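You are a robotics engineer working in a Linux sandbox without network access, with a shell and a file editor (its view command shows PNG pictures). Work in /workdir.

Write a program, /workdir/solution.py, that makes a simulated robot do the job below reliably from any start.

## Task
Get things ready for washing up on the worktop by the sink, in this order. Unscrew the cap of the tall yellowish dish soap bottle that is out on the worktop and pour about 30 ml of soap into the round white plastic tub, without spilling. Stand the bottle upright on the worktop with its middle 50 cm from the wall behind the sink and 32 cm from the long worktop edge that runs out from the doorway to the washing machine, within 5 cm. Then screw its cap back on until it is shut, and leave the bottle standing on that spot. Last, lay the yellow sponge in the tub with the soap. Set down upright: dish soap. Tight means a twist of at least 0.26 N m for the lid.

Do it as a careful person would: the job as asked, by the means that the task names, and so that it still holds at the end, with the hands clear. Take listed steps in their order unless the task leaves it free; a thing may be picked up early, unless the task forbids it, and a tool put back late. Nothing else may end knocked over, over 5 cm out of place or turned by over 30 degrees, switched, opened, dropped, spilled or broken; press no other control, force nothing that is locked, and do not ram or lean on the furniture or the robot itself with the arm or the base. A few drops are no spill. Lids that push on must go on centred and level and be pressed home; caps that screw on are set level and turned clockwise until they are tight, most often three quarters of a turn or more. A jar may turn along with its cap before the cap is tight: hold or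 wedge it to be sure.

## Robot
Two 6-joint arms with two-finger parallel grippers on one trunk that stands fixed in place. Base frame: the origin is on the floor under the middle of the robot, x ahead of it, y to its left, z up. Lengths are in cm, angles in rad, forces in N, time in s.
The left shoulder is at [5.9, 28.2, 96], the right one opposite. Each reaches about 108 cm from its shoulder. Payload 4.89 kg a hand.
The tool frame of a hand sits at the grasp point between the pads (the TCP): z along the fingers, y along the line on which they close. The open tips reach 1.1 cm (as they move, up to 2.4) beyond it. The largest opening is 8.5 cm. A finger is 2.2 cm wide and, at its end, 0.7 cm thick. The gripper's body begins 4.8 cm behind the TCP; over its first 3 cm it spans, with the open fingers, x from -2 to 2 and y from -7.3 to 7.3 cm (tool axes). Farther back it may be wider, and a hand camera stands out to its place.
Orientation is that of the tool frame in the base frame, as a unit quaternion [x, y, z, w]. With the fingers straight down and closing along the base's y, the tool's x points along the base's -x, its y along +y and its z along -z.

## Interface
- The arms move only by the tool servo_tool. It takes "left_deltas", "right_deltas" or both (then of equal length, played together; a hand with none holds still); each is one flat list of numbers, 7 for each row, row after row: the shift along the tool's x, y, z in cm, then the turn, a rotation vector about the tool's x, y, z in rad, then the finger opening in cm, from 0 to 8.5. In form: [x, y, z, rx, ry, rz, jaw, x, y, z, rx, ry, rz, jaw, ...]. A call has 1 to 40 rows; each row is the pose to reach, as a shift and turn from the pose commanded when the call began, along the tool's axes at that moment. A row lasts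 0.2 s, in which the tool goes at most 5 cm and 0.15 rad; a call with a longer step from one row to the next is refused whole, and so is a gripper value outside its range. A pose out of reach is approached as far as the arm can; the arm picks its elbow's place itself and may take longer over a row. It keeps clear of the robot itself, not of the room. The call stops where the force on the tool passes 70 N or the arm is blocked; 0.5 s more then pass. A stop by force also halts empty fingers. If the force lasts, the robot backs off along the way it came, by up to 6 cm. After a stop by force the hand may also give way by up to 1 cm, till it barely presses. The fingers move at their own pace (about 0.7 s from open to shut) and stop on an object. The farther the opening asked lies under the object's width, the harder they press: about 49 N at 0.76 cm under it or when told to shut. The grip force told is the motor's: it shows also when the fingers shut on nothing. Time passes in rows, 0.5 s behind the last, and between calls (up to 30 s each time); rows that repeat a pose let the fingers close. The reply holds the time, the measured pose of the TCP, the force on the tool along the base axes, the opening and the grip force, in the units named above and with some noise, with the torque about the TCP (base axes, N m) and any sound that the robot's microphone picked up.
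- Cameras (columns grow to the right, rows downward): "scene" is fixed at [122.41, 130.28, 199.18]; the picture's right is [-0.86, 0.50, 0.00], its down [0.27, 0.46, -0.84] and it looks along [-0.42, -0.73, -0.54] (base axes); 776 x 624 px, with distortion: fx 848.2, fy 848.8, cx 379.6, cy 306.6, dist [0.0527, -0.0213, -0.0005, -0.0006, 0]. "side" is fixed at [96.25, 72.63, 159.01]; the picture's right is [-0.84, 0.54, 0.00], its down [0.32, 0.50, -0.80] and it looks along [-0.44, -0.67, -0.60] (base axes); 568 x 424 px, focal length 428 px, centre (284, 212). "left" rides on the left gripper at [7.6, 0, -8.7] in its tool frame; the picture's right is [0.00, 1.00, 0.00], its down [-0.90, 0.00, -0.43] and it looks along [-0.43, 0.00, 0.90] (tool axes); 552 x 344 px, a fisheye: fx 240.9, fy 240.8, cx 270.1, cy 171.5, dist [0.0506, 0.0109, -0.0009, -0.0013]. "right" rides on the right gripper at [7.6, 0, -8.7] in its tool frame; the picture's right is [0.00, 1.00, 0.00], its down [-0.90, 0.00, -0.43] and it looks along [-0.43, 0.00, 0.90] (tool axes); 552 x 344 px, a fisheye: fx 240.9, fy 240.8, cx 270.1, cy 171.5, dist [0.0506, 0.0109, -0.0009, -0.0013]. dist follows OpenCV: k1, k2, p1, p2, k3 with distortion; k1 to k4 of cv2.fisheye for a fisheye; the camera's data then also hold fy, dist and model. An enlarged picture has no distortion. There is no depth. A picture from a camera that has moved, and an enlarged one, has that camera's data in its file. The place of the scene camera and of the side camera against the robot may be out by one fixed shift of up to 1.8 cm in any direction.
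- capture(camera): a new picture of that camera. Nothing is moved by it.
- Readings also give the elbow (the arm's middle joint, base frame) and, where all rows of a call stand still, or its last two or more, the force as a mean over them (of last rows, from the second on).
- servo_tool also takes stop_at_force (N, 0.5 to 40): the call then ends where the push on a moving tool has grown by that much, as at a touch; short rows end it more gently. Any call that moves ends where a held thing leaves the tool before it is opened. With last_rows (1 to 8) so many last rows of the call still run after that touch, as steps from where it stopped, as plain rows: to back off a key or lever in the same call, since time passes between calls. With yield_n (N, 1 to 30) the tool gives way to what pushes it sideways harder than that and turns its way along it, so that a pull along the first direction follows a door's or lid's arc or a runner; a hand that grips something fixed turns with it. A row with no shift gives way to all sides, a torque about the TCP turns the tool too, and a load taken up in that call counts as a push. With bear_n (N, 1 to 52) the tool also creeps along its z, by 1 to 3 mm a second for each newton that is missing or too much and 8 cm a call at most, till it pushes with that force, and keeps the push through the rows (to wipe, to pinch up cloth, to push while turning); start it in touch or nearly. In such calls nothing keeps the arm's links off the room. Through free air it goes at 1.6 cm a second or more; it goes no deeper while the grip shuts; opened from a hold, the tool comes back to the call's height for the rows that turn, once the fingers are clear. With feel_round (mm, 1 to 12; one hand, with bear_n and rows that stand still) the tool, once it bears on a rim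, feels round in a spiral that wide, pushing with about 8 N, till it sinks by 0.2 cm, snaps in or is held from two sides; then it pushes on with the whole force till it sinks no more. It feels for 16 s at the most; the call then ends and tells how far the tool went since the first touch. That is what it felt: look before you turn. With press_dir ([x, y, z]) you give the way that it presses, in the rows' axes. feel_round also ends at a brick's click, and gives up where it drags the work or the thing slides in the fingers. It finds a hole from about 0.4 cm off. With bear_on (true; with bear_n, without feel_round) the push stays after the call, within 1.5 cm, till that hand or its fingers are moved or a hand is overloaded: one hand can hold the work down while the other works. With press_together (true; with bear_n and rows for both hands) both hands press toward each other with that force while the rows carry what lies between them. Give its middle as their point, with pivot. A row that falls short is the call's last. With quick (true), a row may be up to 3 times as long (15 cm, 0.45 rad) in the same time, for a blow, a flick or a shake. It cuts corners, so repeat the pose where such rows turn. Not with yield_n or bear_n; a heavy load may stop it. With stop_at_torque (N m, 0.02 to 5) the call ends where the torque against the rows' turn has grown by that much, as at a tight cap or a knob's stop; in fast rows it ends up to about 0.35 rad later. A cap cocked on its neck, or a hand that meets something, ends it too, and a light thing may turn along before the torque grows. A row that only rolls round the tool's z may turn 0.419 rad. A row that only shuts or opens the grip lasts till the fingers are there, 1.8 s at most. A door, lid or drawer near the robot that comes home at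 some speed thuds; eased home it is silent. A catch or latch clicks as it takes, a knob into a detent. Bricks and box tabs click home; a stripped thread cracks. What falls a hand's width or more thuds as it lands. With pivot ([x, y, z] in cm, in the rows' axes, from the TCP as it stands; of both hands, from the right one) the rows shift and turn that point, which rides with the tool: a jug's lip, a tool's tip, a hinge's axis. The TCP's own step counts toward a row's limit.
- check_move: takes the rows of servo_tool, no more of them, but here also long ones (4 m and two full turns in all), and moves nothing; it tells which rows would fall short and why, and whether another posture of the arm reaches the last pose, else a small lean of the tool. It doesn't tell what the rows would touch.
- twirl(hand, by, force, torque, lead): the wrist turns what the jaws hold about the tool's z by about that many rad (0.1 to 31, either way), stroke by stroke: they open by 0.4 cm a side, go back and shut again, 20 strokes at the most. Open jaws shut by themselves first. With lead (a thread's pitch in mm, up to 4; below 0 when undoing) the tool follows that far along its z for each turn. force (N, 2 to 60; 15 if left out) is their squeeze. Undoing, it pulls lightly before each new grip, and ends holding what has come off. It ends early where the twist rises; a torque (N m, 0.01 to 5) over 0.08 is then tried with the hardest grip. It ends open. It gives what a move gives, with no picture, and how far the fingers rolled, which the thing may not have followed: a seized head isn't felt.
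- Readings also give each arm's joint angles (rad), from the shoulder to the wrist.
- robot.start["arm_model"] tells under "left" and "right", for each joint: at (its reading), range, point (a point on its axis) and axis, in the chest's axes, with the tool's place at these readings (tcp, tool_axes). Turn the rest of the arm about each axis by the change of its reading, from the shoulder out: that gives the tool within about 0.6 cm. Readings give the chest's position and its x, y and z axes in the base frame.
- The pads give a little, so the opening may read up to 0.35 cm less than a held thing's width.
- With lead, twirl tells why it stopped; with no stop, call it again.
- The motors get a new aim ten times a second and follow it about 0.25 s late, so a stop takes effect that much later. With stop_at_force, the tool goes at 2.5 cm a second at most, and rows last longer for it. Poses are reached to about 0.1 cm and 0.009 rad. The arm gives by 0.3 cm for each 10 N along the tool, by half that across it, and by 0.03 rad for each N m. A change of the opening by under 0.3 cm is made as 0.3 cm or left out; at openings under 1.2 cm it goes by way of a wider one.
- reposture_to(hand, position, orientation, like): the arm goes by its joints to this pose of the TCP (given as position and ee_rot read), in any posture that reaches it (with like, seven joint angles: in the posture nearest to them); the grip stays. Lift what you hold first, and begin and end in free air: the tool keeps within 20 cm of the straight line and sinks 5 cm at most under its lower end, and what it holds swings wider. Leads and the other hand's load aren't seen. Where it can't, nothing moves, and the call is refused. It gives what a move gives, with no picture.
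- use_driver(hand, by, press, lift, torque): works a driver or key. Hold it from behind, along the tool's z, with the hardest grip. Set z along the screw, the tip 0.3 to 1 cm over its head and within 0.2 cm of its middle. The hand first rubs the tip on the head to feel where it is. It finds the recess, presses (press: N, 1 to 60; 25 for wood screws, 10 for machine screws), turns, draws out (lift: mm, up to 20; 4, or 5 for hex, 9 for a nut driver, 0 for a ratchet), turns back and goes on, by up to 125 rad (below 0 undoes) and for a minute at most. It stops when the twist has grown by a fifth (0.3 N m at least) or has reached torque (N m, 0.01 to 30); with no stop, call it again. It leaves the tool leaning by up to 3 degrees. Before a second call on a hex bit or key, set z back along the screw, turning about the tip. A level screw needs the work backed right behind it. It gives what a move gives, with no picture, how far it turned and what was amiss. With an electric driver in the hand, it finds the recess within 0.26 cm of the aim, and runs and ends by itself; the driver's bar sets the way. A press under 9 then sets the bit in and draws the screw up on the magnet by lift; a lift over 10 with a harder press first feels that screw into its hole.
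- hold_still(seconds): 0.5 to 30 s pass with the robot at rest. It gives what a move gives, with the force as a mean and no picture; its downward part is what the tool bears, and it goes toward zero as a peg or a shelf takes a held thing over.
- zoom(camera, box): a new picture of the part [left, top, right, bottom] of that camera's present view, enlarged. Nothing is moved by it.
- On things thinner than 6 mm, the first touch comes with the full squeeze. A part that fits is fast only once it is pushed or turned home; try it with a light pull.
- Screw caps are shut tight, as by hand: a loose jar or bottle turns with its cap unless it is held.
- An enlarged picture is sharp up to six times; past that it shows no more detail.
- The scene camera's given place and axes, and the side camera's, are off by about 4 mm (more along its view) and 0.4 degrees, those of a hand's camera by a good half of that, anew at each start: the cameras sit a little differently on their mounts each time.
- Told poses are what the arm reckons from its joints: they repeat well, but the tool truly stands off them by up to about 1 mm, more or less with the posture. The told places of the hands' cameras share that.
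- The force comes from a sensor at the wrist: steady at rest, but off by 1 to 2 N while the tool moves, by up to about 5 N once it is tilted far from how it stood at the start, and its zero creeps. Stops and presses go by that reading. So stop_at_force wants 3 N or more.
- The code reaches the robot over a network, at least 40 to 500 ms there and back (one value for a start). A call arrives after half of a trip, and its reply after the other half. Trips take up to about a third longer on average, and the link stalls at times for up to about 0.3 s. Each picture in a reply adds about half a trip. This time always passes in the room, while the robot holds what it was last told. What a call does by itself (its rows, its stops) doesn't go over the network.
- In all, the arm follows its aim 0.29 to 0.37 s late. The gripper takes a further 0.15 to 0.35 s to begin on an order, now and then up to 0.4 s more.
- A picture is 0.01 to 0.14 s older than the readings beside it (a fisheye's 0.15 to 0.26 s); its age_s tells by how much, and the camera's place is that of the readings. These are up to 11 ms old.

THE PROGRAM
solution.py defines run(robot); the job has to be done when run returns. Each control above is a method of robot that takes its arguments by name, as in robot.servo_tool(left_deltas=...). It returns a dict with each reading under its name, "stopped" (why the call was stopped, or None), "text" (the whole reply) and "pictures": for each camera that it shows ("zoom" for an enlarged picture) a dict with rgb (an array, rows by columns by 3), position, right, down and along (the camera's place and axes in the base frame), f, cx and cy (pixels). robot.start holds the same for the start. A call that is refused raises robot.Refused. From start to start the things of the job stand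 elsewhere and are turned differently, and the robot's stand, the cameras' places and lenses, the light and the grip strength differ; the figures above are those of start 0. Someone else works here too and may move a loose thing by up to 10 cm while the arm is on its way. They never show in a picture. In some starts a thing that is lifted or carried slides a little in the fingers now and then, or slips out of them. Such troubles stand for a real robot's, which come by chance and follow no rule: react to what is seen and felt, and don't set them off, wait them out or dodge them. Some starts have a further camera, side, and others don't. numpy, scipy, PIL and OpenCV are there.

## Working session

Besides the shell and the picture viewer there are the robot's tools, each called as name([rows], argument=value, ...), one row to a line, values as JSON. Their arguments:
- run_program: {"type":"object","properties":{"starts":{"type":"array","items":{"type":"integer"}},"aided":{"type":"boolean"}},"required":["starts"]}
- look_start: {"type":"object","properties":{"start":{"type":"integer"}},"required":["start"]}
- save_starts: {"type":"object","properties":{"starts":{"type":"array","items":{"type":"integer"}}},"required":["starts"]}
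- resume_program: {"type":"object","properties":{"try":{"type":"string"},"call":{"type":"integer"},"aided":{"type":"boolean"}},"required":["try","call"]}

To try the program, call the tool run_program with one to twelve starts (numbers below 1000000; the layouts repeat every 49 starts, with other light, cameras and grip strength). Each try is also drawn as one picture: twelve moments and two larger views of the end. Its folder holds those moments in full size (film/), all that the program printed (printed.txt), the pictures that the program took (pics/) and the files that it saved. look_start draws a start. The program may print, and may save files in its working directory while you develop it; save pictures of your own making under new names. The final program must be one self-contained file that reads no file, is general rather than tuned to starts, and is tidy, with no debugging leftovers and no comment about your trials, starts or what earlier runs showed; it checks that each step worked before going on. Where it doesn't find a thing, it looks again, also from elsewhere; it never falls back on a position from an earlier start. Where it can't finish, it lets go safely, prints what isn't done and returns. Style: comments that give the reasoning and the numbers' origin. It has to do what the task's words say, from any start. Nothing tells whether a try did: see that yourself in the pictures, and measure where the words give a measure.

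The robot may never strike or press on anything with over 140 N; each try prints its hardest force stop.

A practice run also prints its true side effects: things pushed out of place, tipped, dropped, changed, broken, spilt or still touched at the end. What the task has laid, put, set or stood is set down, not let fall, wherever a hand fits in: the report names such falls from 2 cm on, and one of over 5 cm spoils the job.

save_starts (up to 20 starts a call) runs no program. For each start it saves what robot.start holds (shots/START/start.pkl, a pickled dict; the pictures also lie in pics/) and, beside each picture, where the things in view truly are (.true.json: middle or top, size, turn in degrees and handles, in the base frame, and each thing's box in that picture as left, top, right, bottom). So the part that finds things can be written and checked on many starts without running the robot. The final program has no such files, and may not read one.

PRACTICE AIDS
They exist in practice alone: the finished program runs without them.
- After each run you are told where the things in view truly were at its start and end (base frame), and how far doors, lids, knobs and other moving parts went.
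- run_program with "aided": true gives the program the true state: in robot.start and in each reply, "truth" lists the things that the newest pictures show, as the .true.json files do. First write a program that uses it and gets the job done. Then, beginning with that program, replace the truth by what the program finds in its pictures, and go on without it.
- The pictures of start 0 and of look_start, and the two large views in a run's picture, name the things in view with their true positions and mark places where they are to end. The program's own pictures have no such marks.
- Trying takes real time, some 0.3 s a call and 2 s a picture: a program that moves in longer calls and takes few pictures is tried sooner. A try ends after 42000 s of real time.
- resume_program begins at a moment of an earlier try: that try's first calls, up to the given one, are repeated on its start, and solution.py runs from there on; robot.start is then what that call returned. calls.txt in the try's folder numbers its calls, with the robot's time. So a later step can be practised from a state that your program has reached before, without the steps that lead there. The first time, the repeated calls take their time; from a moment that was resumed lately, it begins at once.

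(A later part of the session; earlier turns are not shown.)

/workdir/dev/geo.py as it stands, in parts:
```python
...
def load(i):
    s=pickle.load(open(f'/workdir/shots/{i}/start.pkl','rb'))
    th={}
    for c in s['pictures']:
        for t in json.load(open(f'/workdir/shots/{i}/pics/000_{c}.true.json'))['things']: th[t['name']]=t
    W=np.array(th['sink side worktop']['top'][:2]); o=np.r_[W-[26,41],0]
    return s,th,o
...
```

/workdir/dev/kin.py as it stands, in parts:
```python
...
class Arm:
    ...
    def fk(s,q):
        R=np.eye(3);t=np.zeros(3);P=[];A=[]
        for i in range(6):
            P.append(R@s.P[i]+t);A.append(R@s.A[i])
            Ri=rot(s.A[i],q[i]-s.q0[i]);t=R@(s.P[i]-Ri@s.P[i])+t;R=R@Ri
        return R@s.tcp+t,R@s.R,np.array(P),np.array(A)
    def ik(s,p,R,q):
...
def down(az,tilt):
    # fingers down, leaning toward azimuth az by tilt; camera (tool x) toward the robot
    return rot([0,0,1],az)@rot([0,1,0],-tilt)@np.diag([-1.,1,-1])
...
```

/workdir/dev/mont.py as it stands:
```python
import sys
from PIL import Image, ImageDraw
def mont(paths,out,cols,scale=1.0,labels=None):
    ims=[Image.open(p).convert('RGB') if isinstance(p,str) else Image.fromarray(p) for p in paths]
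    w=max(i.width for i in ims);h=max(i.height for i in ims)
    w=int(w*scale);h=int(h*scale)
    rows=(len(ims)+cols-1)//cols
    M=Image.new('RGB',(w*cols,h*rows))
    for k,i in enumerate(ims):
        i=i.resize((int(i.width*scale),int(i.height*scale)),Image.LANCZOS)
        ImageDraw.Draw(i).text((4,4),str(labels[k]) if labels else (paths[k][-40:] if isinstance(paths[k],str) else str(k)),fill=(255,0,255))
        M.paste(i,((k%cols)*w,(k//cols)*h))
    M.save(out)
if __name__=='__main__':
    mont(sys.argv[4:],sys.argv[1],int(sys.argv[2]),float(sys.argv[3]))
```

```bash
cd /workdir; head -14 runs/012_start0/printed.txt; python3 dev/mont.py /tmp/m1.png 4 0.7 $(ls runs/012_start0/pics/*zoom.png)
```

```text
down 20.3  [64.98, -23.52, 94.26] F [-1.4, 1.0, -0.5] Tz 0.04 w 8.51 | other z 134.95 Fz -0.4 Tz 0.0 []
6 21.8  [64.98, -23.52, 94.24] F [-1.4, 0.78, -0.27] Tz 0.05 w 6.04 | other z 134.95 Fz -0.5 Tz 0.01 []
0.9
5.5 23.3  [64.98, -23.52, 94.27] F [-1.16, 0.5, 0.56] Tz 0.04 w 5.53 | other z 134.95 Fz -0.5 Tz 0.0 []
2.7
5 24.9  [64.98, -23.5, 94.32] F [-0.93, 0.5, 1.22] Tz 0.03 w 5.0 | other z 134.95 Fz -0.7 Tz 0.01 []
3.9
4.5 26.4  [64.98, -23.49, 94.32] F [-0.87, 0.63, 2.03] Tz 0.04 w 4.52 | other z 134.95 Fz -0.5 Tz 0.01 []
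6.3
4 28.5  [64.98, -23.47, 94.42] F [-0.79, 0.37, 2.42] Tz 0.03 w 4.05 | other z 134.95 Fz -0.4 Tz 0.0 []
7.8
up 32.1  [65.03, -23.44, 106.23] F [-1.1, -0.4, -1.1] Tz 0.03 w 4.05 | other z 134.95 Fz -0.6 Tz 0.0 []
{'name': 'sponge', 'centre': [65.0, -23.5, 104.4], 'corners': [[62.1, -28.2, 103.7], [68.0, -28.1, 102.8], [68.0, -18.8, 103.5], [62.1, -18.9, 103.6]], 'top_z': 106.4}
{'name': 'sponge', 'centre': [64.0, 3.5, 104.2], 'corners': [[66.6, -1.3, 103.4], [69.5, 3.8, 102.6], [61.3, 8.4, 104.8], [58.5, 3.2, 103.3]], 'top_z': 106.1}
```

View /tmp/m1.png

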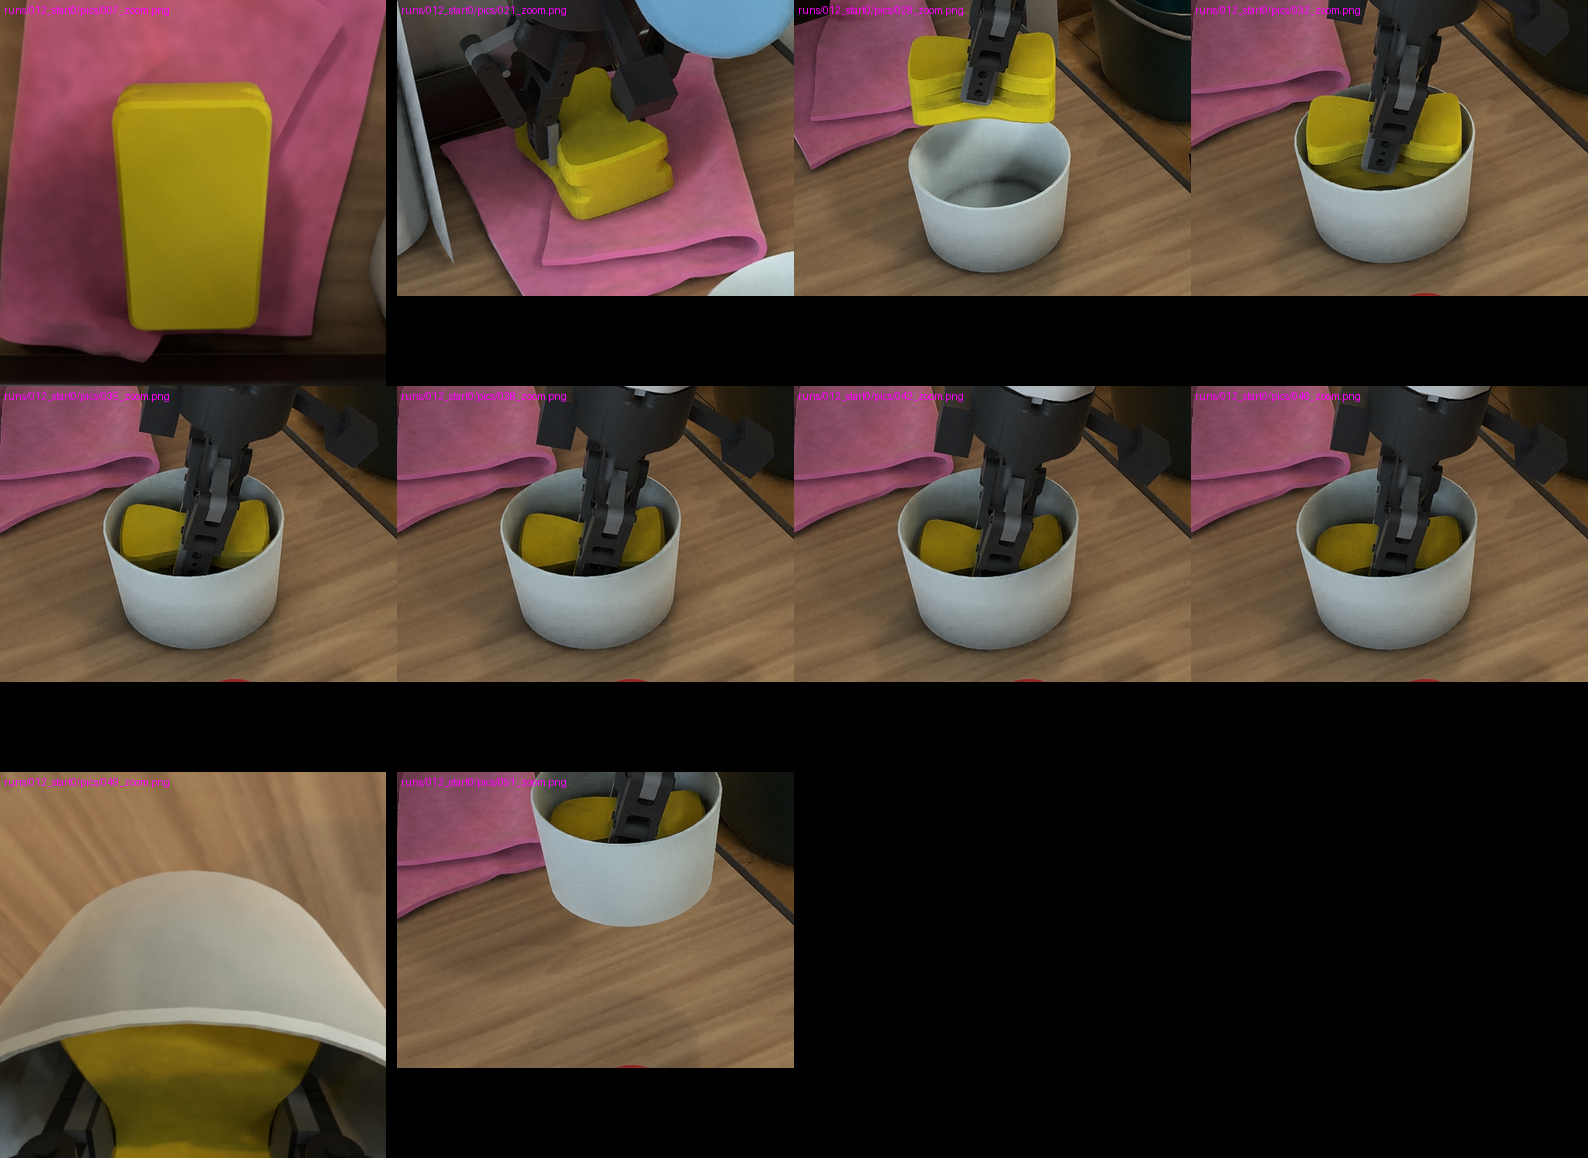

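```bash
cd /workdir
cat > dev/plan.py <<'E'
from kin import *
BOXES=np.array([ # u0,u1,v0,v1,z0,z1
 [0,300,0,300,0,90],[-13,300,-15,0.5,0,300],[0,300,0,3,90,96.5],[3,300,0,32,148,300],
 [26,36.5,3,15.5,90,112],[35.5,52,3,21,90,119],[36.5,64,68,84,90,93.5],[45,64,69.5,82.5,90,140],
 [29,37,84.5,92.5,90,100],[33,50,88,107,90,113.5]],float)
def spheres(A,q,w=8.5):
    p,R,P,_=A.fk(q);off=P[1]-P[0];n=off/np.linalg.norm(off);c=p-24.2*R[:,2]
    w2=(c-P[4])/10
    caps=[(P[1],P[2]+off,6),(P[2]+off,P[2]-n,6),(P[2],P[3],4.5),(P[3]-1.5*n,P[4],4.5),(P[4]-1.5*w2,c,4.5),(c-1.5*R[:,2],p-11.5*R[:,2],4.3)]
    S=[np.c_[np.linspace(a,b,int(np.linalg.norm(b-a)/4)+2),np.full(int(np.linalg.norm(b-a)/4)+2,r)] for a,b,r in caps]
    H=np.array([[0,0,-7,2.5],[0,4.8,-6.5,2.5],[0,-4.8,-6.5,2.5],[0,w/2+1.4,-3,1.7],[0,-w/2-1.4,-3,1.7],[7.6,0,-9.7,2.2]])
    S.append(np.c_[p+H[:,:3]@R.T,H[:,3]])
    return np.vstack(S)
def clear(S,o,cyls=()):
    X=S[:,:3]-o
    d=np.maximum(np.maximum(BOXES[None,:,0::2]-X[:,None],X[:,None]-BOXES[None,:,1::2]),0)
    D=np.linalg.norm(d,axis=2)
    for (c,r,top) in cyls:
        D=np.c_[D,np.hypot(np.maximum(np.linalg.norm(S[:,:2]-c[:2],axis=1)-r,0),np.maximum(S[:,2]-top,0))]
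    D=D-S[:,3:]
    i,j=np.unravel_index(D.argmin(),D.shape)
    return D.min(),j
E
cd dev; cat > t_sponge.py <<'E'
from geo import *; from plan import *
rad=np.radians
def seed(A,p,flip):
    b=A.P[0];a=np.arctan2(p[1]-b[1],p[0]-b[0]);s=np.sign(A.A[0][2])
    return [s*a-0.15,0.6,1.2,0.3,-1.57,0] if flip else [s*a-0.15,0.5,1.2,1.7,1.57,0]
def ev(A,p,R,flip,o,cyl,w):
    q=A.ik(p,R,seed(A,p,flip))
    if q is None or q[2]<0.25 or abs(np.sin(q[4]))<0.3: return -9
    return clear(spheres(A,q,w),o,cyl)[0]
for i in range(40):
    s,th,o=load(i)
    L=Arm(s['arm_model']['left']);Rr=Arm(s['arm_model']['right'])
    S=np.r_[th['sponge']['centre'][:2],95.6];T=np.r_[th['food tub']['centre'][:2],96.3];G=o+[32,50,0]
    out=f'{i:2d} {o[:2]} T{np.round(T-o)[:2]} '
    for name,A,flip in [('L',L,0),('R',Rr,0)]:
        out+=name+': '
        for t in [10,20,30,40,50]:
            a=ev(A,S,down(rad(-90),rad(t)),flip,o,[(G,3.6,112.5),(T,6,97)],8)
            b=max(ev(A,T,down(rad(az),rad(t)),flip,o,[(G,3.6,112.5)],6.3) for az in range(-120,91,15))
            out+=f'{a:4.1f}/{b:4.1f} '
    print(out)
E
python3 t_sponge.py
```

```text
 0 [ 48. -35.] T[16. 39.] L:  1.7/ 7.6  1.7/ 7.4  1.7/ 7.2  1.7/ 6.7  1.8/ 4.5 R: -4.5/ 3.8 -4.4/ 5.0 -3.1/ 5.8 -1.3/ 6.7 -0.3/ 4.5 
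 1 [ 48. -45.] T[20. 34.] L: -9.0/ 7.6 -9.0/ 7.4  1.7/ 7.2  1.7/ 6.6  1.8/ 4.5 R: -3.4/ 7.3  0.0/ 7.4  1.7/ 7.2  1.7/ 6.6  1.8/ 4.5 
 2 [ 53. -45.] T[32. 33.] L: -9.0/-9.0 -9.0/ 3.0 -9.0/ 5.3  1.7/ 6.6  1.8/ 4.5 R: -3.4/ 4.6  0.1/ 5.7  1.7/ 5.8  1.7/ 5.8  1.8/ 4.5 
 3 [ 48. -35.] T[12. 36.] L:  1.7/ 7.6  1.7/ 7.4  1.7/ 7.2  1.7/ 6.7  1.8/ 4.5 R: -4.5/ 4.5 -4.4/ 6.2 -3.1/ 7.2 -1.3/ 6.6 -0.3/ 4.5 
 4 [ 53. -45.] T[18. 54.] L: -9.0/ 7.6 -9.0/ 7.4 -9.0/ 7.2  1.7/ 6.6  1.8/ 4.5 R: -3.4/ 7.6  0.1/ 7.4  1.7/ 7.2  1.7/ 6.6  1.8/ 4.5 
 5 [ 43. -45.] T[24. 36.] L: -9.0/ 6.8  1.7/ 7.4  1.7/ 7.2  1.7/ 6.6  1.8/ 4.5 R: -3.4/ 4.4 -0.0/ 5.3  1.7/ 5.9  1.7/ 6.3  1.8/ 4.5 
 6 [ 48. -45.] T[12. 47.] L: -9.0/ 7.6 -9.0/ 7.4  1.7/ 7.2  1.7/ 6.7  1.8/ 4.5 R: -3.4/ 7.6  0.0/ 7.4  1.7/ 7.2  1.7/ 6.7  1.8/ 4.5 
 7 [ 43. -40.] T[11. 41.] L:  1.7/ 7.6  1.7/ 7.4  1.7/ 7.2  1.7/ 6.7  1.8/ 4.6 R: -4.4/ 6.2 -2.4/ 7.3 -1.1/ 7.2  0.4/ 6.7  1.3/ 4.6 
 8 [ 53. -45.] T[ 7. 41.] L: -9.0/ 7.6 -9.0/ 7.4 -9.0/ 7.2  1.7/ 6.9  1.8/ 6.5 R: -3.4/ 7.6  0.1/ 7.4  1.7/ 7.2  1.7/ 6.9  1.8/ 6.5 
 9 [ 43. -40.] T[16. 33.] L:  1.7/ 7.6  1.7/ 7.4  1.7/ 7.2  1.1/ 6.6  0.7/ 4.5 R: -4.4/ 4.0 -2.4/ 5.1 -1.1/ 6.2  0.4/ 6.4  0.7/ 4.5 
10 [ 48. -40.] T[37. 30.] L:  1.7/-9.0  1.7/-0.1  1.7/ 1.0  1.7/ 2.4  1.8/ 4.0 R: -4.2/ 0.9 -2.1/ 2.1 -0.5/ 3.1  1.2/ 3.0  1.8/ 3.5 
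11 [ 48. -35.] T[46. 45.] L:  1.7/-9.0  1.7/-0.4  1.7/ 0.2  1.7/ 3.2  1.8/ 2.2 R: -4.5/-9.0 -4.4/-9.0 -3.1/-9.0 -1.3/ 0.7 -0.3/ 0.7 
12 [ 48. -35.] T[18. 39.] L:  1.7/ 7.6  1.7/ 7.4  1.7/ 7.2  1.7/ 6.7  1.8/ 4.5 R: -4.5/ 2.6 -4.4/ 4.0 -3.1/ 5.6 -1.3/ 6.4 -0.3/ 4.5 
13 [ 53. -45.] T[12. 54.] L: -9.0/ 7.6 -9.0/ 7.4 -9.0/ 7.2  1.7/ 6.7  1.8/ 4.5 R: -3.4/ 7.6  0.1/ 7.4  1.7/ 7.2  1.7/ 6.7  1.8/ 4.6 
14 [ 48. -45.] T[32. 36.] L: -9.0/ 2.8 -9.0/ 2.9  1.7/ 4.0  1.7/ 5.7  1.8/ 4.5 R: -3.4/ 4.2  0.0/ 3.5  1.7/ 3.8  1.7/ 4.2  1.8/ 4.5 
15 [ 43. -40.] T[34. 31.] L:  1.7/ 2.9  1.7/ 2.4  1.7/ 2.7  1.7/ 4.6  1.8/ 4.5 R: -4.4/ 0.5 -2.4/ 2.0 -1.1/ 2.9  0.4/ 3.2  1.3/ 4.3 
16 [ 53. -35.] T[ 8. 43.] L:  1.7/ 7.6  1.7/ 7.4  1.7/ 7.2  1.7/ 6.9  1.8/ 6.1 R: -4.5/ 7.6 -4.1/ 7.4 -2.3/ 7.2 -0.6/ 6.9  0.6/ 6.1 
17 [ 43. -40.] T[ 6. 35.] L:  1.7/ 7.6  1.7/ 7.4  1.7/ 7.2  1.7/ 6.9  1.8/ 6.5 R: -4.4/ 6.5 -2.4/ 7.4 -1.1/ 7.2  0.4/ 6.9  1.3/ 6.5 
18 [ 48. -45.] T[15. 43.] L: -9.0/ 7.6 -9.0/ 7.4  1.7/ 7.2  1.7/ 6.7  1.8/ 4.5 R: -3.4/ 7.6  0.0/ 7.4  1.7/ 7.2  1.7/ 6.6  1.8/ 4.5 
19 [ 48. -45.] T[12. 52.] L: -9.0/ 7.6 -9.0/ 7.4  1.7/ 7.2  1.7/ 6.7  1.8/ 4.5 R: -3.4/ 7.6  0.0/ 7.4  1.7/ 7.2  1.7/ 6.6  1.8/ 4.5 
20 [ 48. -35.] T[40. 30.] L:  1.7/-9.0  1.7/ 0.1  1.7/ 0.7  1.7/ 1.5  1.8/ 2.6 R: -4.5/-1.8 -4.4/-0.8 -3.1/ 1.4 -1.3/ 1.6 -0.3/ 1.1 
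21 [ 48. -45.] T[33. 37.] L: -9.0/ 2.7 -9.0/ 2.4  1.7/ 3.4  1.7/ 4.8  1.8/ 4.5 R: -3.4/ 3.2  0.0/ 3.3  1.7/ 3.7  1.7/ 3.8  1.8/ 3.6 
22 [ 48. -40.] T[38. 36.] L:  1.7/ 1.5  1.7/ 1.0  1.7/ 2.0  1.7/ 3.2  1.8/ 4.2 R: -4.2/ 2.0 -2.1/ 3.2 -0.4/ 2.6  1.2/ 3.2  1.8/ 2.8 
23 [ 38. -50.] T[47. 27.] L: -9.0/-9.0  1.7/-9.0  1.7/-9.0  1.7/-4.5  1.8/-1.2 R: -2.2/-2.3  0.9/-0.7  1.7/-1.1  1.7/ 0.8  1.8/ 1.6 
24 [ 43. -55.] T[ 7. 48.] L: -9.0/ 7.6 -9.0/ 7.4 -9.0/ 7.2  1.8/ 6.9  1.9/ 6.5 R: -1.2/ 7.6  1.8/ 7.4  1.8/ 7.2  1.8/ 6.9  1.9/ 6.5 
25 [ 53. -40.] T[35. 36.] L: -9.0/-9.0  1.7/ 2.9  1.7/ 3.0  1.7/ 4.6  1.8/ 4.5 R: -4.1/ 3.3 -1.9/ 2.9  0.3/ 2.5  1.7/ 2.9  1.8/ 3.1 
26 [ 53. -40.] T[19. 45.] L: -9.0/ 7.6  1.7/ 7.4  1.7/ 7.2  1.7/ 6.6  1.8/ 4.5 R: -4.1/ 7.5 -1.9/ 7.4  0.2/ 7.2  1.7/ 6.6  1.8/ 4.5 
27 [ 48. -35.] T[ 7. 52.] L:  1.7/ 7.6  1.7/ 7.4  1.7/ 7.2  1.7/ 6.9  1.8/ 6.5 R: -4.5/ 7.6 -4.4/ 7.4 -3.1/ 7.2 -1.3/ 6.9 -0.3/ 6.5 
28 [ 48. -40.] T[19. 37.] L:  1.7/ 7.6  1.7/ 7.4  1.7/ 7.2  1.7/ 6.6  1.8/ 4.5 R: -4.2/ 5.0 -2.1/ 6.3 -0.4/ 7.1  1.2/ 6.6  1.8/ 4.5 
29 [ 53. -40.] T[11. 44.] L: -9.0/ 7.6  1.7/ 7.4  1.7/ 7.2  1.7/ 6.7  1.8/ 4.7 R: -4.1/ 7.6 -1.9/ 7.4  0.2/ 7.2  1.7/ 6.7  1.8/ 4.7 
30 [ 53. -45.] T[18. 39.] L: -9.0/ 7.6 -9.0/ 7.4 -9.0/ 7.2  1.7/ 6.6  1.8/ 4.5 R: -3.4/ 7.6  0.1/ 7.4  1.7/ 7.2  1.7/ 6.6  1.8/ 4.5 
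31 [ 53. -35.] T[12. 33.] L:  1.7/ 7.6  1.7/ 7.4  1.7/ 7.2  1.7/ 6.7  1.8/ 4.5 R: -4.5/ 5.1 -4.1/ 7.1 -2.3/ 7.2 -0.6/ 6.7  0.6/ 4.5 
32 [ 48. -40.] T[12. 42.] L:  1.7/ 7.6  1.7/ 7.4  1.7/ 7.2  1.7/ 6.7  1.8/ 4.5 R: -4.2/ 7.6 -2.1/ 7.4 -0.4/ 7.2  1.2/ 6.7  1.8/ 4.5 
33 [ 48. -40.] T[15. 34.] L:  1.7/ 7.6  1.7/ 7.4  1.7/ 7.2  1.7/ 6.6  1.6/ 4.5 R: -4.2/ 5.7 -2.1/ 7.2 -0.4/ 7.2  1.2/ 6.7  1.7/ 4.5 
34 [ 48. -35.] T[18. 35.] L:  1.7/ 7.6  1.7/ 7.4  1.7/ 7.2  1.7/ 6.6  1.8/ 4.5 R: -4.5/ 2.7 -4.4/ 3.9 -3.1/ 4.7 -1.3/ 5.3 -0.3/ 4.5 
35 [ 48. -45.] T[11. 46.] L: -9.0/ 7.6 -9.0/ 7.4  1.7/ 7.2  1.7/ 6.7  1.8/ 4.6 R: -3.4/ 7.6  0.0/ 7.4  1.7/ 7.2  1.7/ 6.7  1.8/ 4.6 
36 [ 43. -40.] T[18. 52.] L:  1.7/ 7.6  1.7/ 7.4  1.7/ 7.2  1.7/ 6.6  1.8/ 4.5 R: -4.4/ 7.6 -2.4/ 7.4 -1.1/ 7.2  0.4/ 6.6  1.3/ 4.5 
37 [ 48. -45.] T[17. 46.] L: -9.0/ 7.6 -9.0/ 7.4  1.7/ 7.2  1.7/ 6.6  1.8/ 4.5 R: -3.4/ 7.6  0.0/ 7.4  1.7/ 7.2  1.7/ 6.6  1.8/ 4.5 
38 [ 48. -35.] T[10. 47.] L:  1.7/ 7.6  1.7/ 7.4  1.7/ 7.2  1.7/ 6.9  1.8/ 4.9 R: -4.5/ 6.2 -4.4/ 7.4 -3.1/ 7.2 -1.3/ 6.9 -0.3/ 4.9 
39 [ 43. -40.] T[12. 37.] L:  1.7/ 7.6  1.7/ 7.4  1.7/ 7.2  1.7/ 6.7  1.8/ 4.6 R: -4.4/ 6.0 -2.4/ 7.2 -1.1/ 7.2  0.4/ 6.7  1.3/ 4.5 
```

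```bash
cd /workdir && ls && ls dev && wc -l dev/*.py && cat dev/geo.py dev/kin.py dev/rig.py
```

```text
dev
pics
runs
shots
solution.py
start0
__pycache__
geo.py
kin.py
mont.py
overview.py
plan.py
rig.py
t_sponge.py
   42 dev/geo.py
   30 dev/kin.py
   15 dev/mont.py
   12 dev/overview.py
   22 dev/plan.py
   62 dev/rig.py
   21 dev/t_sponge.py
  204 total
import pickle, json, numpy as np, cv2
def load(i):
    s=pickle.load(open(f'/workdir/shots/{i}/start.pkl','rb'))
    th={}
    for c in s['pictures']:
        for t in json.load(open(f'/workdir/shots/{i}/pics/000_{c}.true.json'))['things']: th[t['name']]=t
    W=np.array(th['sink side worktop']['top'][:2]); o=np.r_[W-[26,41],0]
    return s,th,o
def K(p): return np.array([[p['f'],0,p['cx']],[0,p.get('fy',p['f']),p['cy']],[0,0,1.]])
def Rm(p): return np.array([p['right'],p['down'],p['along']],float)
def rays(p,uv):
    uv=np.asarray(uv,float).reshape(-1,1,2)
    if p.get('model')=='fisheye': n=cv2.fisheye.undistortPoints(uv,K(p),np.array(p['dist'],float))
    elif 'dist' in p: n=cv2.undistortPoints(uv,K(p),np.array(p['dist'],float))
    else: n=cv2.undistortPoints(uv,K(p),None)
    d=np.c_[n.reshape(-1,2),np.ones(len(uv))]@Rm(p)
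    return d/np.linalg.norm(d,axis=1,keepdims=True)
def proj(p,X):
    c=(np.asarray(X,float).reshape(-1,3)-p['position'])@Rm(p).T
    if p.get('model')=='fisheye':
        r=np.hypot(c[:,0],c[:,1]);th=np.arctan2(r,c[:,2]);k=p['dist']
        d=th*(1+k[0]*th**2+k[1]*th**4+k[2]*th**6+k[3]*th**8)/np.maximum(r,1e-9)
        return np.c_[p['cx']+p['f']*d*c[:,0],p['cy']+p['fy']*d*c[:,1]]
    return cv2.projectPoints(c,np.zeros(3),np.zeros(3),K(p),np.array(p.get('dist',[0]*5),float))[0].reshape(-1,2)
def tri(obs):
    A=np.zeros((3,3));b=np.zeros(3);L=[]
    for i,cam,uv in obs:
        s,th,o=load(i);p=s['pictures'][cam];d=rays(p,uv)[0];M=np.eye(3)-np.outer(d,d);A+=M;b+=M@(p['position']-o);L.append((M,p['position']-o))
    X=np.linalg.solve(A,b)
    return np.round(X,1),[round(float(np.linalg.norm(M@(X-c))),1) for M,c in L]
def onz(i,cam,uv,z):
    s,th,o=load(i);p=s['pictures'][cam];d=rays(p,uv)[0]
    return np.round(p['position']+d*(z-p['position'][2])/d[2]-o,1)
from PIL import Image
def pic(path):
    p=json.load(open(path.replace('.png','.json')));p={k:(np.array(v) if isinstance(v,list) else v) for k,v in p.items()}
    p['rgb']=np.array(Image.open(path).convert('RGB'));return p
def ell(c,a,b,yaw,z,n=90):
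    t=np.linspace(0,2*np.pi,n);y=np.radians(yaw)
    return np.c_[c[0]+a*np.cos(t)*np.cos(y)-b*np.sin(t)*np.sin(y),c[1]+a*np.cos(t)*np.sin(y)+b*np.sin(t)*np.cos(y),np.full(n,z)]
def draw(im,uv,col=(0,255,255),s=1):
    cv2.polylines(im,[np.round(((uv+.5)*s-.5)*16).astype(np.int32)],False,col,1,cv2.LINE_AA,4)
import numpy as np
from scipy.spatial.transform import Rotation as Rot
def rot(axis,a):
    x,y,z=axis;K=np.array([[0,-z,y],[z,0,-x],[-y,x,0]]);return np.eye(3)+np.sin(a)*K+(1-np.cos(a))*K@K
class Arm:
    def __init__(s,m,chest=(0,0,96)):
        k=[0,1,3,4,5,6]
        s.q0=np.array(m['at'])[k];s.lim=np.array(m['range'])[k];s.P=np.array(m['point'])[k]+chest
        s.A=np.array(m['axis'])[k];s.A/=np.linalg.norm(s.A,axis=1)[:,None];s.tcp=np.array(m['tcp'])+chest;s.R=np.array(m['tool_axes']).T
    def fk(s,q):
        R=np.eye(3);t=np.zeros(3);P=[];A=[]
        for i in range(6):
            P.append(R@s.P[i]+t);A.append(R@s.A[i])
            Ri=rot(s.A[i],q[i]-s.q0[i]);t=R@(s.P[i]-Ri@s.P[i])+t;R=R@Ri
        return R@s.tcp+t,R@s.R,np.array(P),np.array(A)
    def ik(s,p,R,q):
        q=np.array(q,float)
        for it in range(80):
            pp,RR,P,A=s.fk(q)
            e=np.r_[p-pp,30*Rot.from_matrix(R@RR.T).as_rotvec()]
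            if np.linalg.norm(e)<0.02: return q
            J=np.r_[np.cross(A,pp-P).T,30*A.T]
            d=J.T@np.linalg.solve(J@J.T+1.0*np.eye(6),e)
            q=np.clip(q+d*min(1,0.4/np.abs(d).max()),s.lim[:,0],s.lim[:,1])
        return None
def down(az,tilt):
    # fingers down, leaning toward azimuth az by tilt; camera (tool x) toward the robot
    return rot([0,0,1],az)@rot([0,1,0],-tilt)@np.diag([-1.,1,-1])
def side(az,pitch):
    return rot([0,0,1],az)@rot([0,1,0],pitch)@np.array([[0,0,1.],[0,-1,0],[1,0,0]])
import numpy as np
from scipy.spatial.transform import Rotation
from kin import *
UP=np.array([0,0,1.])
rad=np.radians
def rv(R): return Rotation.from_matrix(R).as_rotvec()
def wrap(a,p=2*np.pi): return (a+p/2)%p-p/2
class Rig:
    def __init__(s,robot):
        s.robot=robot;s.now=dict(robot.start);s.truth={}
        s.jaw={h:8.5 if s.now[h+'_grip_force']<5 else 0.0 for h in('left','right')}
        s.note(robot.start)
    def note(s,r):
        if 'left_position' in r: s.now=r
        for t in r.get('truth',[]): s.truth[t['name']]=t
        return r
    def pose(s,h): return np.array(s.now[h+'_position']),Rotation.from_quat(s.now[h+'_ee_rot']).as_matrix()
    def q(s,h): return np.array(s.now[h+'_joint angles'])[[0,1,3,4,5,6]]
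    def play(s,h,poses,jaw=None,**o):
        if jaw is not None: s.jaw[h]=jaw
        for i in range(0,len(poses),40):
            p0,R0=s.pose(h)
            rows=[np.r_[R0.T@(p-p0),rv(R0.T@R),s.jaw[h]] for p,R in poses[i:i+40]]
            r=s.note(s.robot.servo_tool(**{h+'_deltas':[float(v) for v in np.ravel(rows)]},**o))
            if r['stopped']: break
        return r
    def move(s,h,p,R=None,jaw=None,speed=3.0,turn=0.1,about=None,**o):
        p0,R0=s.pose(h);R=R0 if R is None else R;p=np.array(p,float)
        w=rv(R@R0.T)
        n=int(np.ceil(1.4*max(np.linalg.norm(p-p0)/speed,np.linalg.norm(w)/turn,0.5)))
        t=np.arange(1,n+1)/n;t=t-0.4*np.sin(2*np.pi*t)/(2*np.pi)
        a=np.zeros(3) if about is None else about
        out=[]
        for k in t:
            Rk=Rotation.from_rotvec(w*k).as_matrix()@R0
            out.append((p0+R0@a+k*(p+R@a-p0-R0@a)-Rk@a,Rk))
        return s.play(h,out,jaw,**o)
    def shift(s,h,d,**o): return s.move(h,s.pose(h)[0]+d,**o)
    def grip(s,h,jaw): return s.play(h,[s.pose(h)]*2,jaw)
    def show(s,tag=''):
        n=s.now
        print(tag,'t',n['time'],'stop',n['stopped'],*[f"| {h[0]} p{n[h+'_position']} F{n.get(h+'_mean force',n[h+'_force'])} T{n[h+'_torque']} w{n[h+'_gripper_width']} g{n[h+'_grip_force']}" for h in('left','right')])
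        ex=[l for l in n['text'].split('\n') if not l.startswith(('left_','right_','chest','time','left joints','right joints'))]
        if ex: print('   ',ex)
    def look(s,cam,X=None,size=None):
        from geo import proj
        r=s.note(s.robot.capture(camera=cam));p=r['pictures'][cam]
        if X is None: return p
        u,v=proj(p,X)[0];h=size/2*p['f']/np.linalg.norm(X-p['position'])
        H,W=p['rgb'].shape[:2]
        box=[max(0,u-h),max(0,v-h),min(W,u+h),min(H,v+h)]
        return s.note(s.robot.zoom(camera=cam,box=[int(b) for b in box]))['pictures']['zoom']
def resume(robot,jaw):
    g=Rig.__new__(Rig);g.robot=robot;g.truth={};g.jaw=dict(jaw)
    g.note(robot.hold_still(seconds=0.5));return g
def brief(g,tag,h='left'):
    n=g.now;o='right' if h=='left' else 'left'
    print(tag,n['time'],'STOP' if n['stopped'] else '',n[h+'_position'],'F',n.get(h+'_mean force',n[h+'_force']),'Tz',n[h+'_torque'][2],'w',n[h+'_gripper_width'],'| other z',n[o+'_position'][2],'Fz',n[o+'_force'][2],'Tz',n[o+'_torque'][2],[l for l in n['text'].split('\n') if 'sound' in l or 'heard' in l])
def lid(g):
    l=g.truth.get('lid',{});b=g.truth['dish soap'];print('   lid',l.get('centre'),l.get('yaw'),l.get('tilt'),'bottle',b['centre'],b['yaw'],b['tilt'])
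def aim(X,az,tilt,dist,off=0.38):
    R=down(az,tilt);a=np.arctan2(-0.43,0.9)+off;along=R@np.array([np.sin(a),0,np.cos(a)]);return np.array(X)-along*dist-R@np.array([7.6,0,-8.7]),R
```

```bash
cd /workdir && cat dev/plan.py dev/t_sponge.py dev/mont.py && cat solution.py && ls runs
```

```text
from kin import *
BOXES=np.array([ # u0,u1,v0,v1,z0,z1
 [0,300,0,300,0,90],[-13,300,-15,0.5,0,300],[0,300,0,3,90,96.5],[3,300,0,32,148,300],
 [26,36.5,3,15.5,90,112],[35.5,52,3,21,90,119],[36.5,64,68,84,90,93.5],[45,64,69.5,82.5,90,140],
 [29,37,84.5,92.5,90,100],[33,50,88,107,90,113.5]],float)
def spheres(A,q,w=8.5):
    p,R,P,_=A.fk(q);off=P[1]-P[0];n=off/np.linalg.norm(off);c=p-24.2*R[:,2]
    w2=(c-P[4])/10
    caps=[(P[1],P[2]+off,6),(P[2]+off,P[2]-n,6),(P[2],P[3],4.5),(P[3]-1.5*n,P[4],4.5),(P[4]-1.5*w2,c,4.5),(c-1.5*R[:,2],p-11.5*R[:,2],4.3)]
    S=[np.c_[np.linspace(a,b,int(np.linalg.norm(b-a)/4)+2),np.full(int(np.linalg.norm(b-a)/4)+2,r)] for a,b,r in caps]
    H=np.array([[0,0,-7,2.5],[0,4.8,-6.5,2.5],[0,-4.8,-6.5,2.5],[0,w/2+1.4,-3,1.7],[0,-w/2-1.4,-3,1.7],[7.6,0,-9.7,2.2]])
    S.append(np.c_[p+H[:,:3]@R.T,H[:,3]])
    return np.vstack(S)
def clear(S,o,cyls=()):
    X=S[:,:3]-o
    d=np.maximum(np.maximum(BOXES[None,:,0::2]-X[:,None],X[:,None]-BOXES[None,:,1::2]),0)
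    D=np.linalg.norm(d,axis=2)
    for (c,r,top) in cyls:
        D=np.c_[D,np.hypot(np.maximum(np.linalg.norm(S[:,:2]-c[:2],axis=1)-r,0),np.maximum(S[:,2]-top,0))]
    D=D-S[:,3:]
    i,j=np.unravel_index(D.argmin(),D.shape)
    return D.min(),j
from geo import *; from plan import *
rad=np.radians
def seed(A,p,flip):
    b=A.P[0];a=np.arctan2(p[1]-b[1],p[0]-b[0]);s=np.sign(A.A[0][2])
    return [s*a-0.15,0.6,1.2,0.3,-1.57,0] if flip else [s*a-0.15,0.5,1.2,1.7,1.57,0]
def ev(A,p,R,flip,o,cyl,w):
    q=A.ik(p,R,seed(A,p,flip))
    if q is None or q[2]<0.25 or abs(np.sin(q[4]))<0.3: return -9
    return clear(spheres(A,q,w),o,cyl)[0]
for i in range(40):
    s,th,o=load(i)
    L=Arm(s['arm_model']['left']);Rr=Arm(s['arm_model']['right'])
    S=np.r_[th['sponge']['centre'][:2],95.6];T=np.r_[th['food tub']['centre'][:2],96.3];G=o+[32,50,0]
    out=f'{i:2d} {o[:2]} T{np.round(T-o)[:2]} '
    for name,A,flip in [('L',L,0),('R',Rr,0)]:
        out+=name+': '
        for t in [10,20,30,40,50]:
            a=ev(A,S,down(rad(-90),rad(t)),flip,o,[(G,3.6,112.5),(T,6,97)],8)
            b=max(ev(A,T,down(rad(az),rad(t)),flip,o,[(G,3.6,112.5)],6.3) for az in range(-120,91,15))
            out+=f'{a:4.1f}/{b:4.1f} '
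    print(out)
import sys
from PIL import Image, ImageDraw
def mont(paths,out,cols,scale=1.0,labels=None):
    ims=[Image.open(p).convert('RGB') if isinstance(p,str) else Image.fromarray(p) for p in paths]
    w=max(i.width for i in ims);h=max(i.height for i in ims)
    w=int(w*scale);h=int(h*scale)
    rows=(len(ims)+cols-1)//cols
    M=Image.new('RGB',(w*cols,h*rows))
    for k,i in enumerate(ims):
        i=i.resize((int(i.width*scale),int(i.height*scale)),Image.LANCZOS)
        ImageDraw.Draw(i).text((4,4),str(labels[k]) if labels else (paths[k][-40:] if isinstance(paths[k],str) else str(k)),fill=(255,0,255))
        M.paste(i,((k%cols)*w,(k//cols)*h))
    M.save(out)
if __name__=='__main__':
    mont(sys.argv[4:],sys.argv[1],int(sys.argv[2]),float(sys.argv[3]))
import sys; sys.path.insert(0,'/workdir/dev')
from rig import *
np.set_printoptions(precision=2,suppress=True)
def run(robot):
    g=Rig(robot);T=g.truth
    S=np.array(T['sponge']['centre']);tub=np.array(T['food tub']['centre'])
    g.move('right',[22,-28,135],down(0,0))
    R=down(rad(-90),rad(15))
    g.move('left',[55,5,125],R)
    g.move('left',*aim(S,rad(-90),rad(15),28));g.look('left');g.look('left',S,16)
    P=np.r_[S[:2],94.3]
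    g.move('left',P-R[:,2]*8,R);g.look('left')
    g.move('left',P,R,speed=0.5,stop_at_force=5);brief(g,'down')
    for w in [6,5.5,5,4.5,4]:
        g.grip('left',w);brief(g,w);print(g.now['left_grip_force'])
    g.look('left');g.look('side',S,18)
    g.shift('left',UP*12,speed=1.5);brief(g,'up');g.look('left');print(T['sponge'])
    R2=down(rad(-30),rad(15))
    g.move('left',np.r_[tub[:2],106],R2);g.look('left');g.look('side',tub+[0,0,5],22);print(T['sponge'])
    for z in [98,96,95,94,93.3]:
        g.move('left',np.r_[tub[:2],z],R2,speed=0.4,stop_at_force=4);brief(g,z)
        g.look('side',tub+[0,0,3],20);print(T['sponge'],T['food tub']['centre'])
        if g.now['stopped']: break
    g.grip('left',6.3);brief(g,'open');g.look('side',tub+[0,0,3],20)
    g.shift('left',-R2[:,2]*10,speed=1);g.look('left',tub,18);g.look('side',tub+[0,0,3],20);print(T['sponge'])
003_start0
004_start0
005_start0
006_start0
007_start0
008_start0
009_start0
010_start0
011_start0
012_start0
```

```bash
cd /workdir && python3 dev/mont.py /tmp/m.png 2 1.0 start0/pics/000_scene.png start0/pics/000_side.png start0/pics/000_left.png start0/pics/000_right.png && cat shots/0/pics/000_scene.true.json | head -c 2500; ls runs/007_start0 runs/007_start0/pics | head -60
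```

```text
{"time_s": 0.0, "things": [{"name": "dish soap", "centre": [76.7, 33.0, 101.0], "size": [7.2, 4.3, 22.0], "yaw": -43.0, "tilt": 0, "foot_top_z": [90.0, 112.0], "box": [301, 407, 344, 506]}, {"name": "food tub", "centre": [64.0, 3.6, 93.5], "size": [12.0, 11.4, 7.0], "yaw": -30.0, "tilt": 0, "foot_top_z": [90.0, 97.0], "box": [284, 341, 344, 401]}, {"name": "sink side worktop", "top": [74.0, 6.0, 90.0], "size": [44.0, 34.0], "yaw": 180.0}, {"name": "sponge", "centre": [65.0, -23.5, 93.0], "corners": [[62.1, -28.2, 93.8], [67.9, -28.2, 92.2], [67.8, -18.7, 93.8], [62.0, -18.8, 93.8]], "top_z": 94.9, "box": [237, 293, 279, 333]}]}runs/007_start0:
calls.txt
film
film.png
pics
printed.txt
solution.py

runs/007_start0/pics:
064_left.json
064_left.png
068_right.json
068_right.png
069_zoom.json
069_zoom.png
074_right.json
074_right.png
075_zoom.json
075_zoom.png
```

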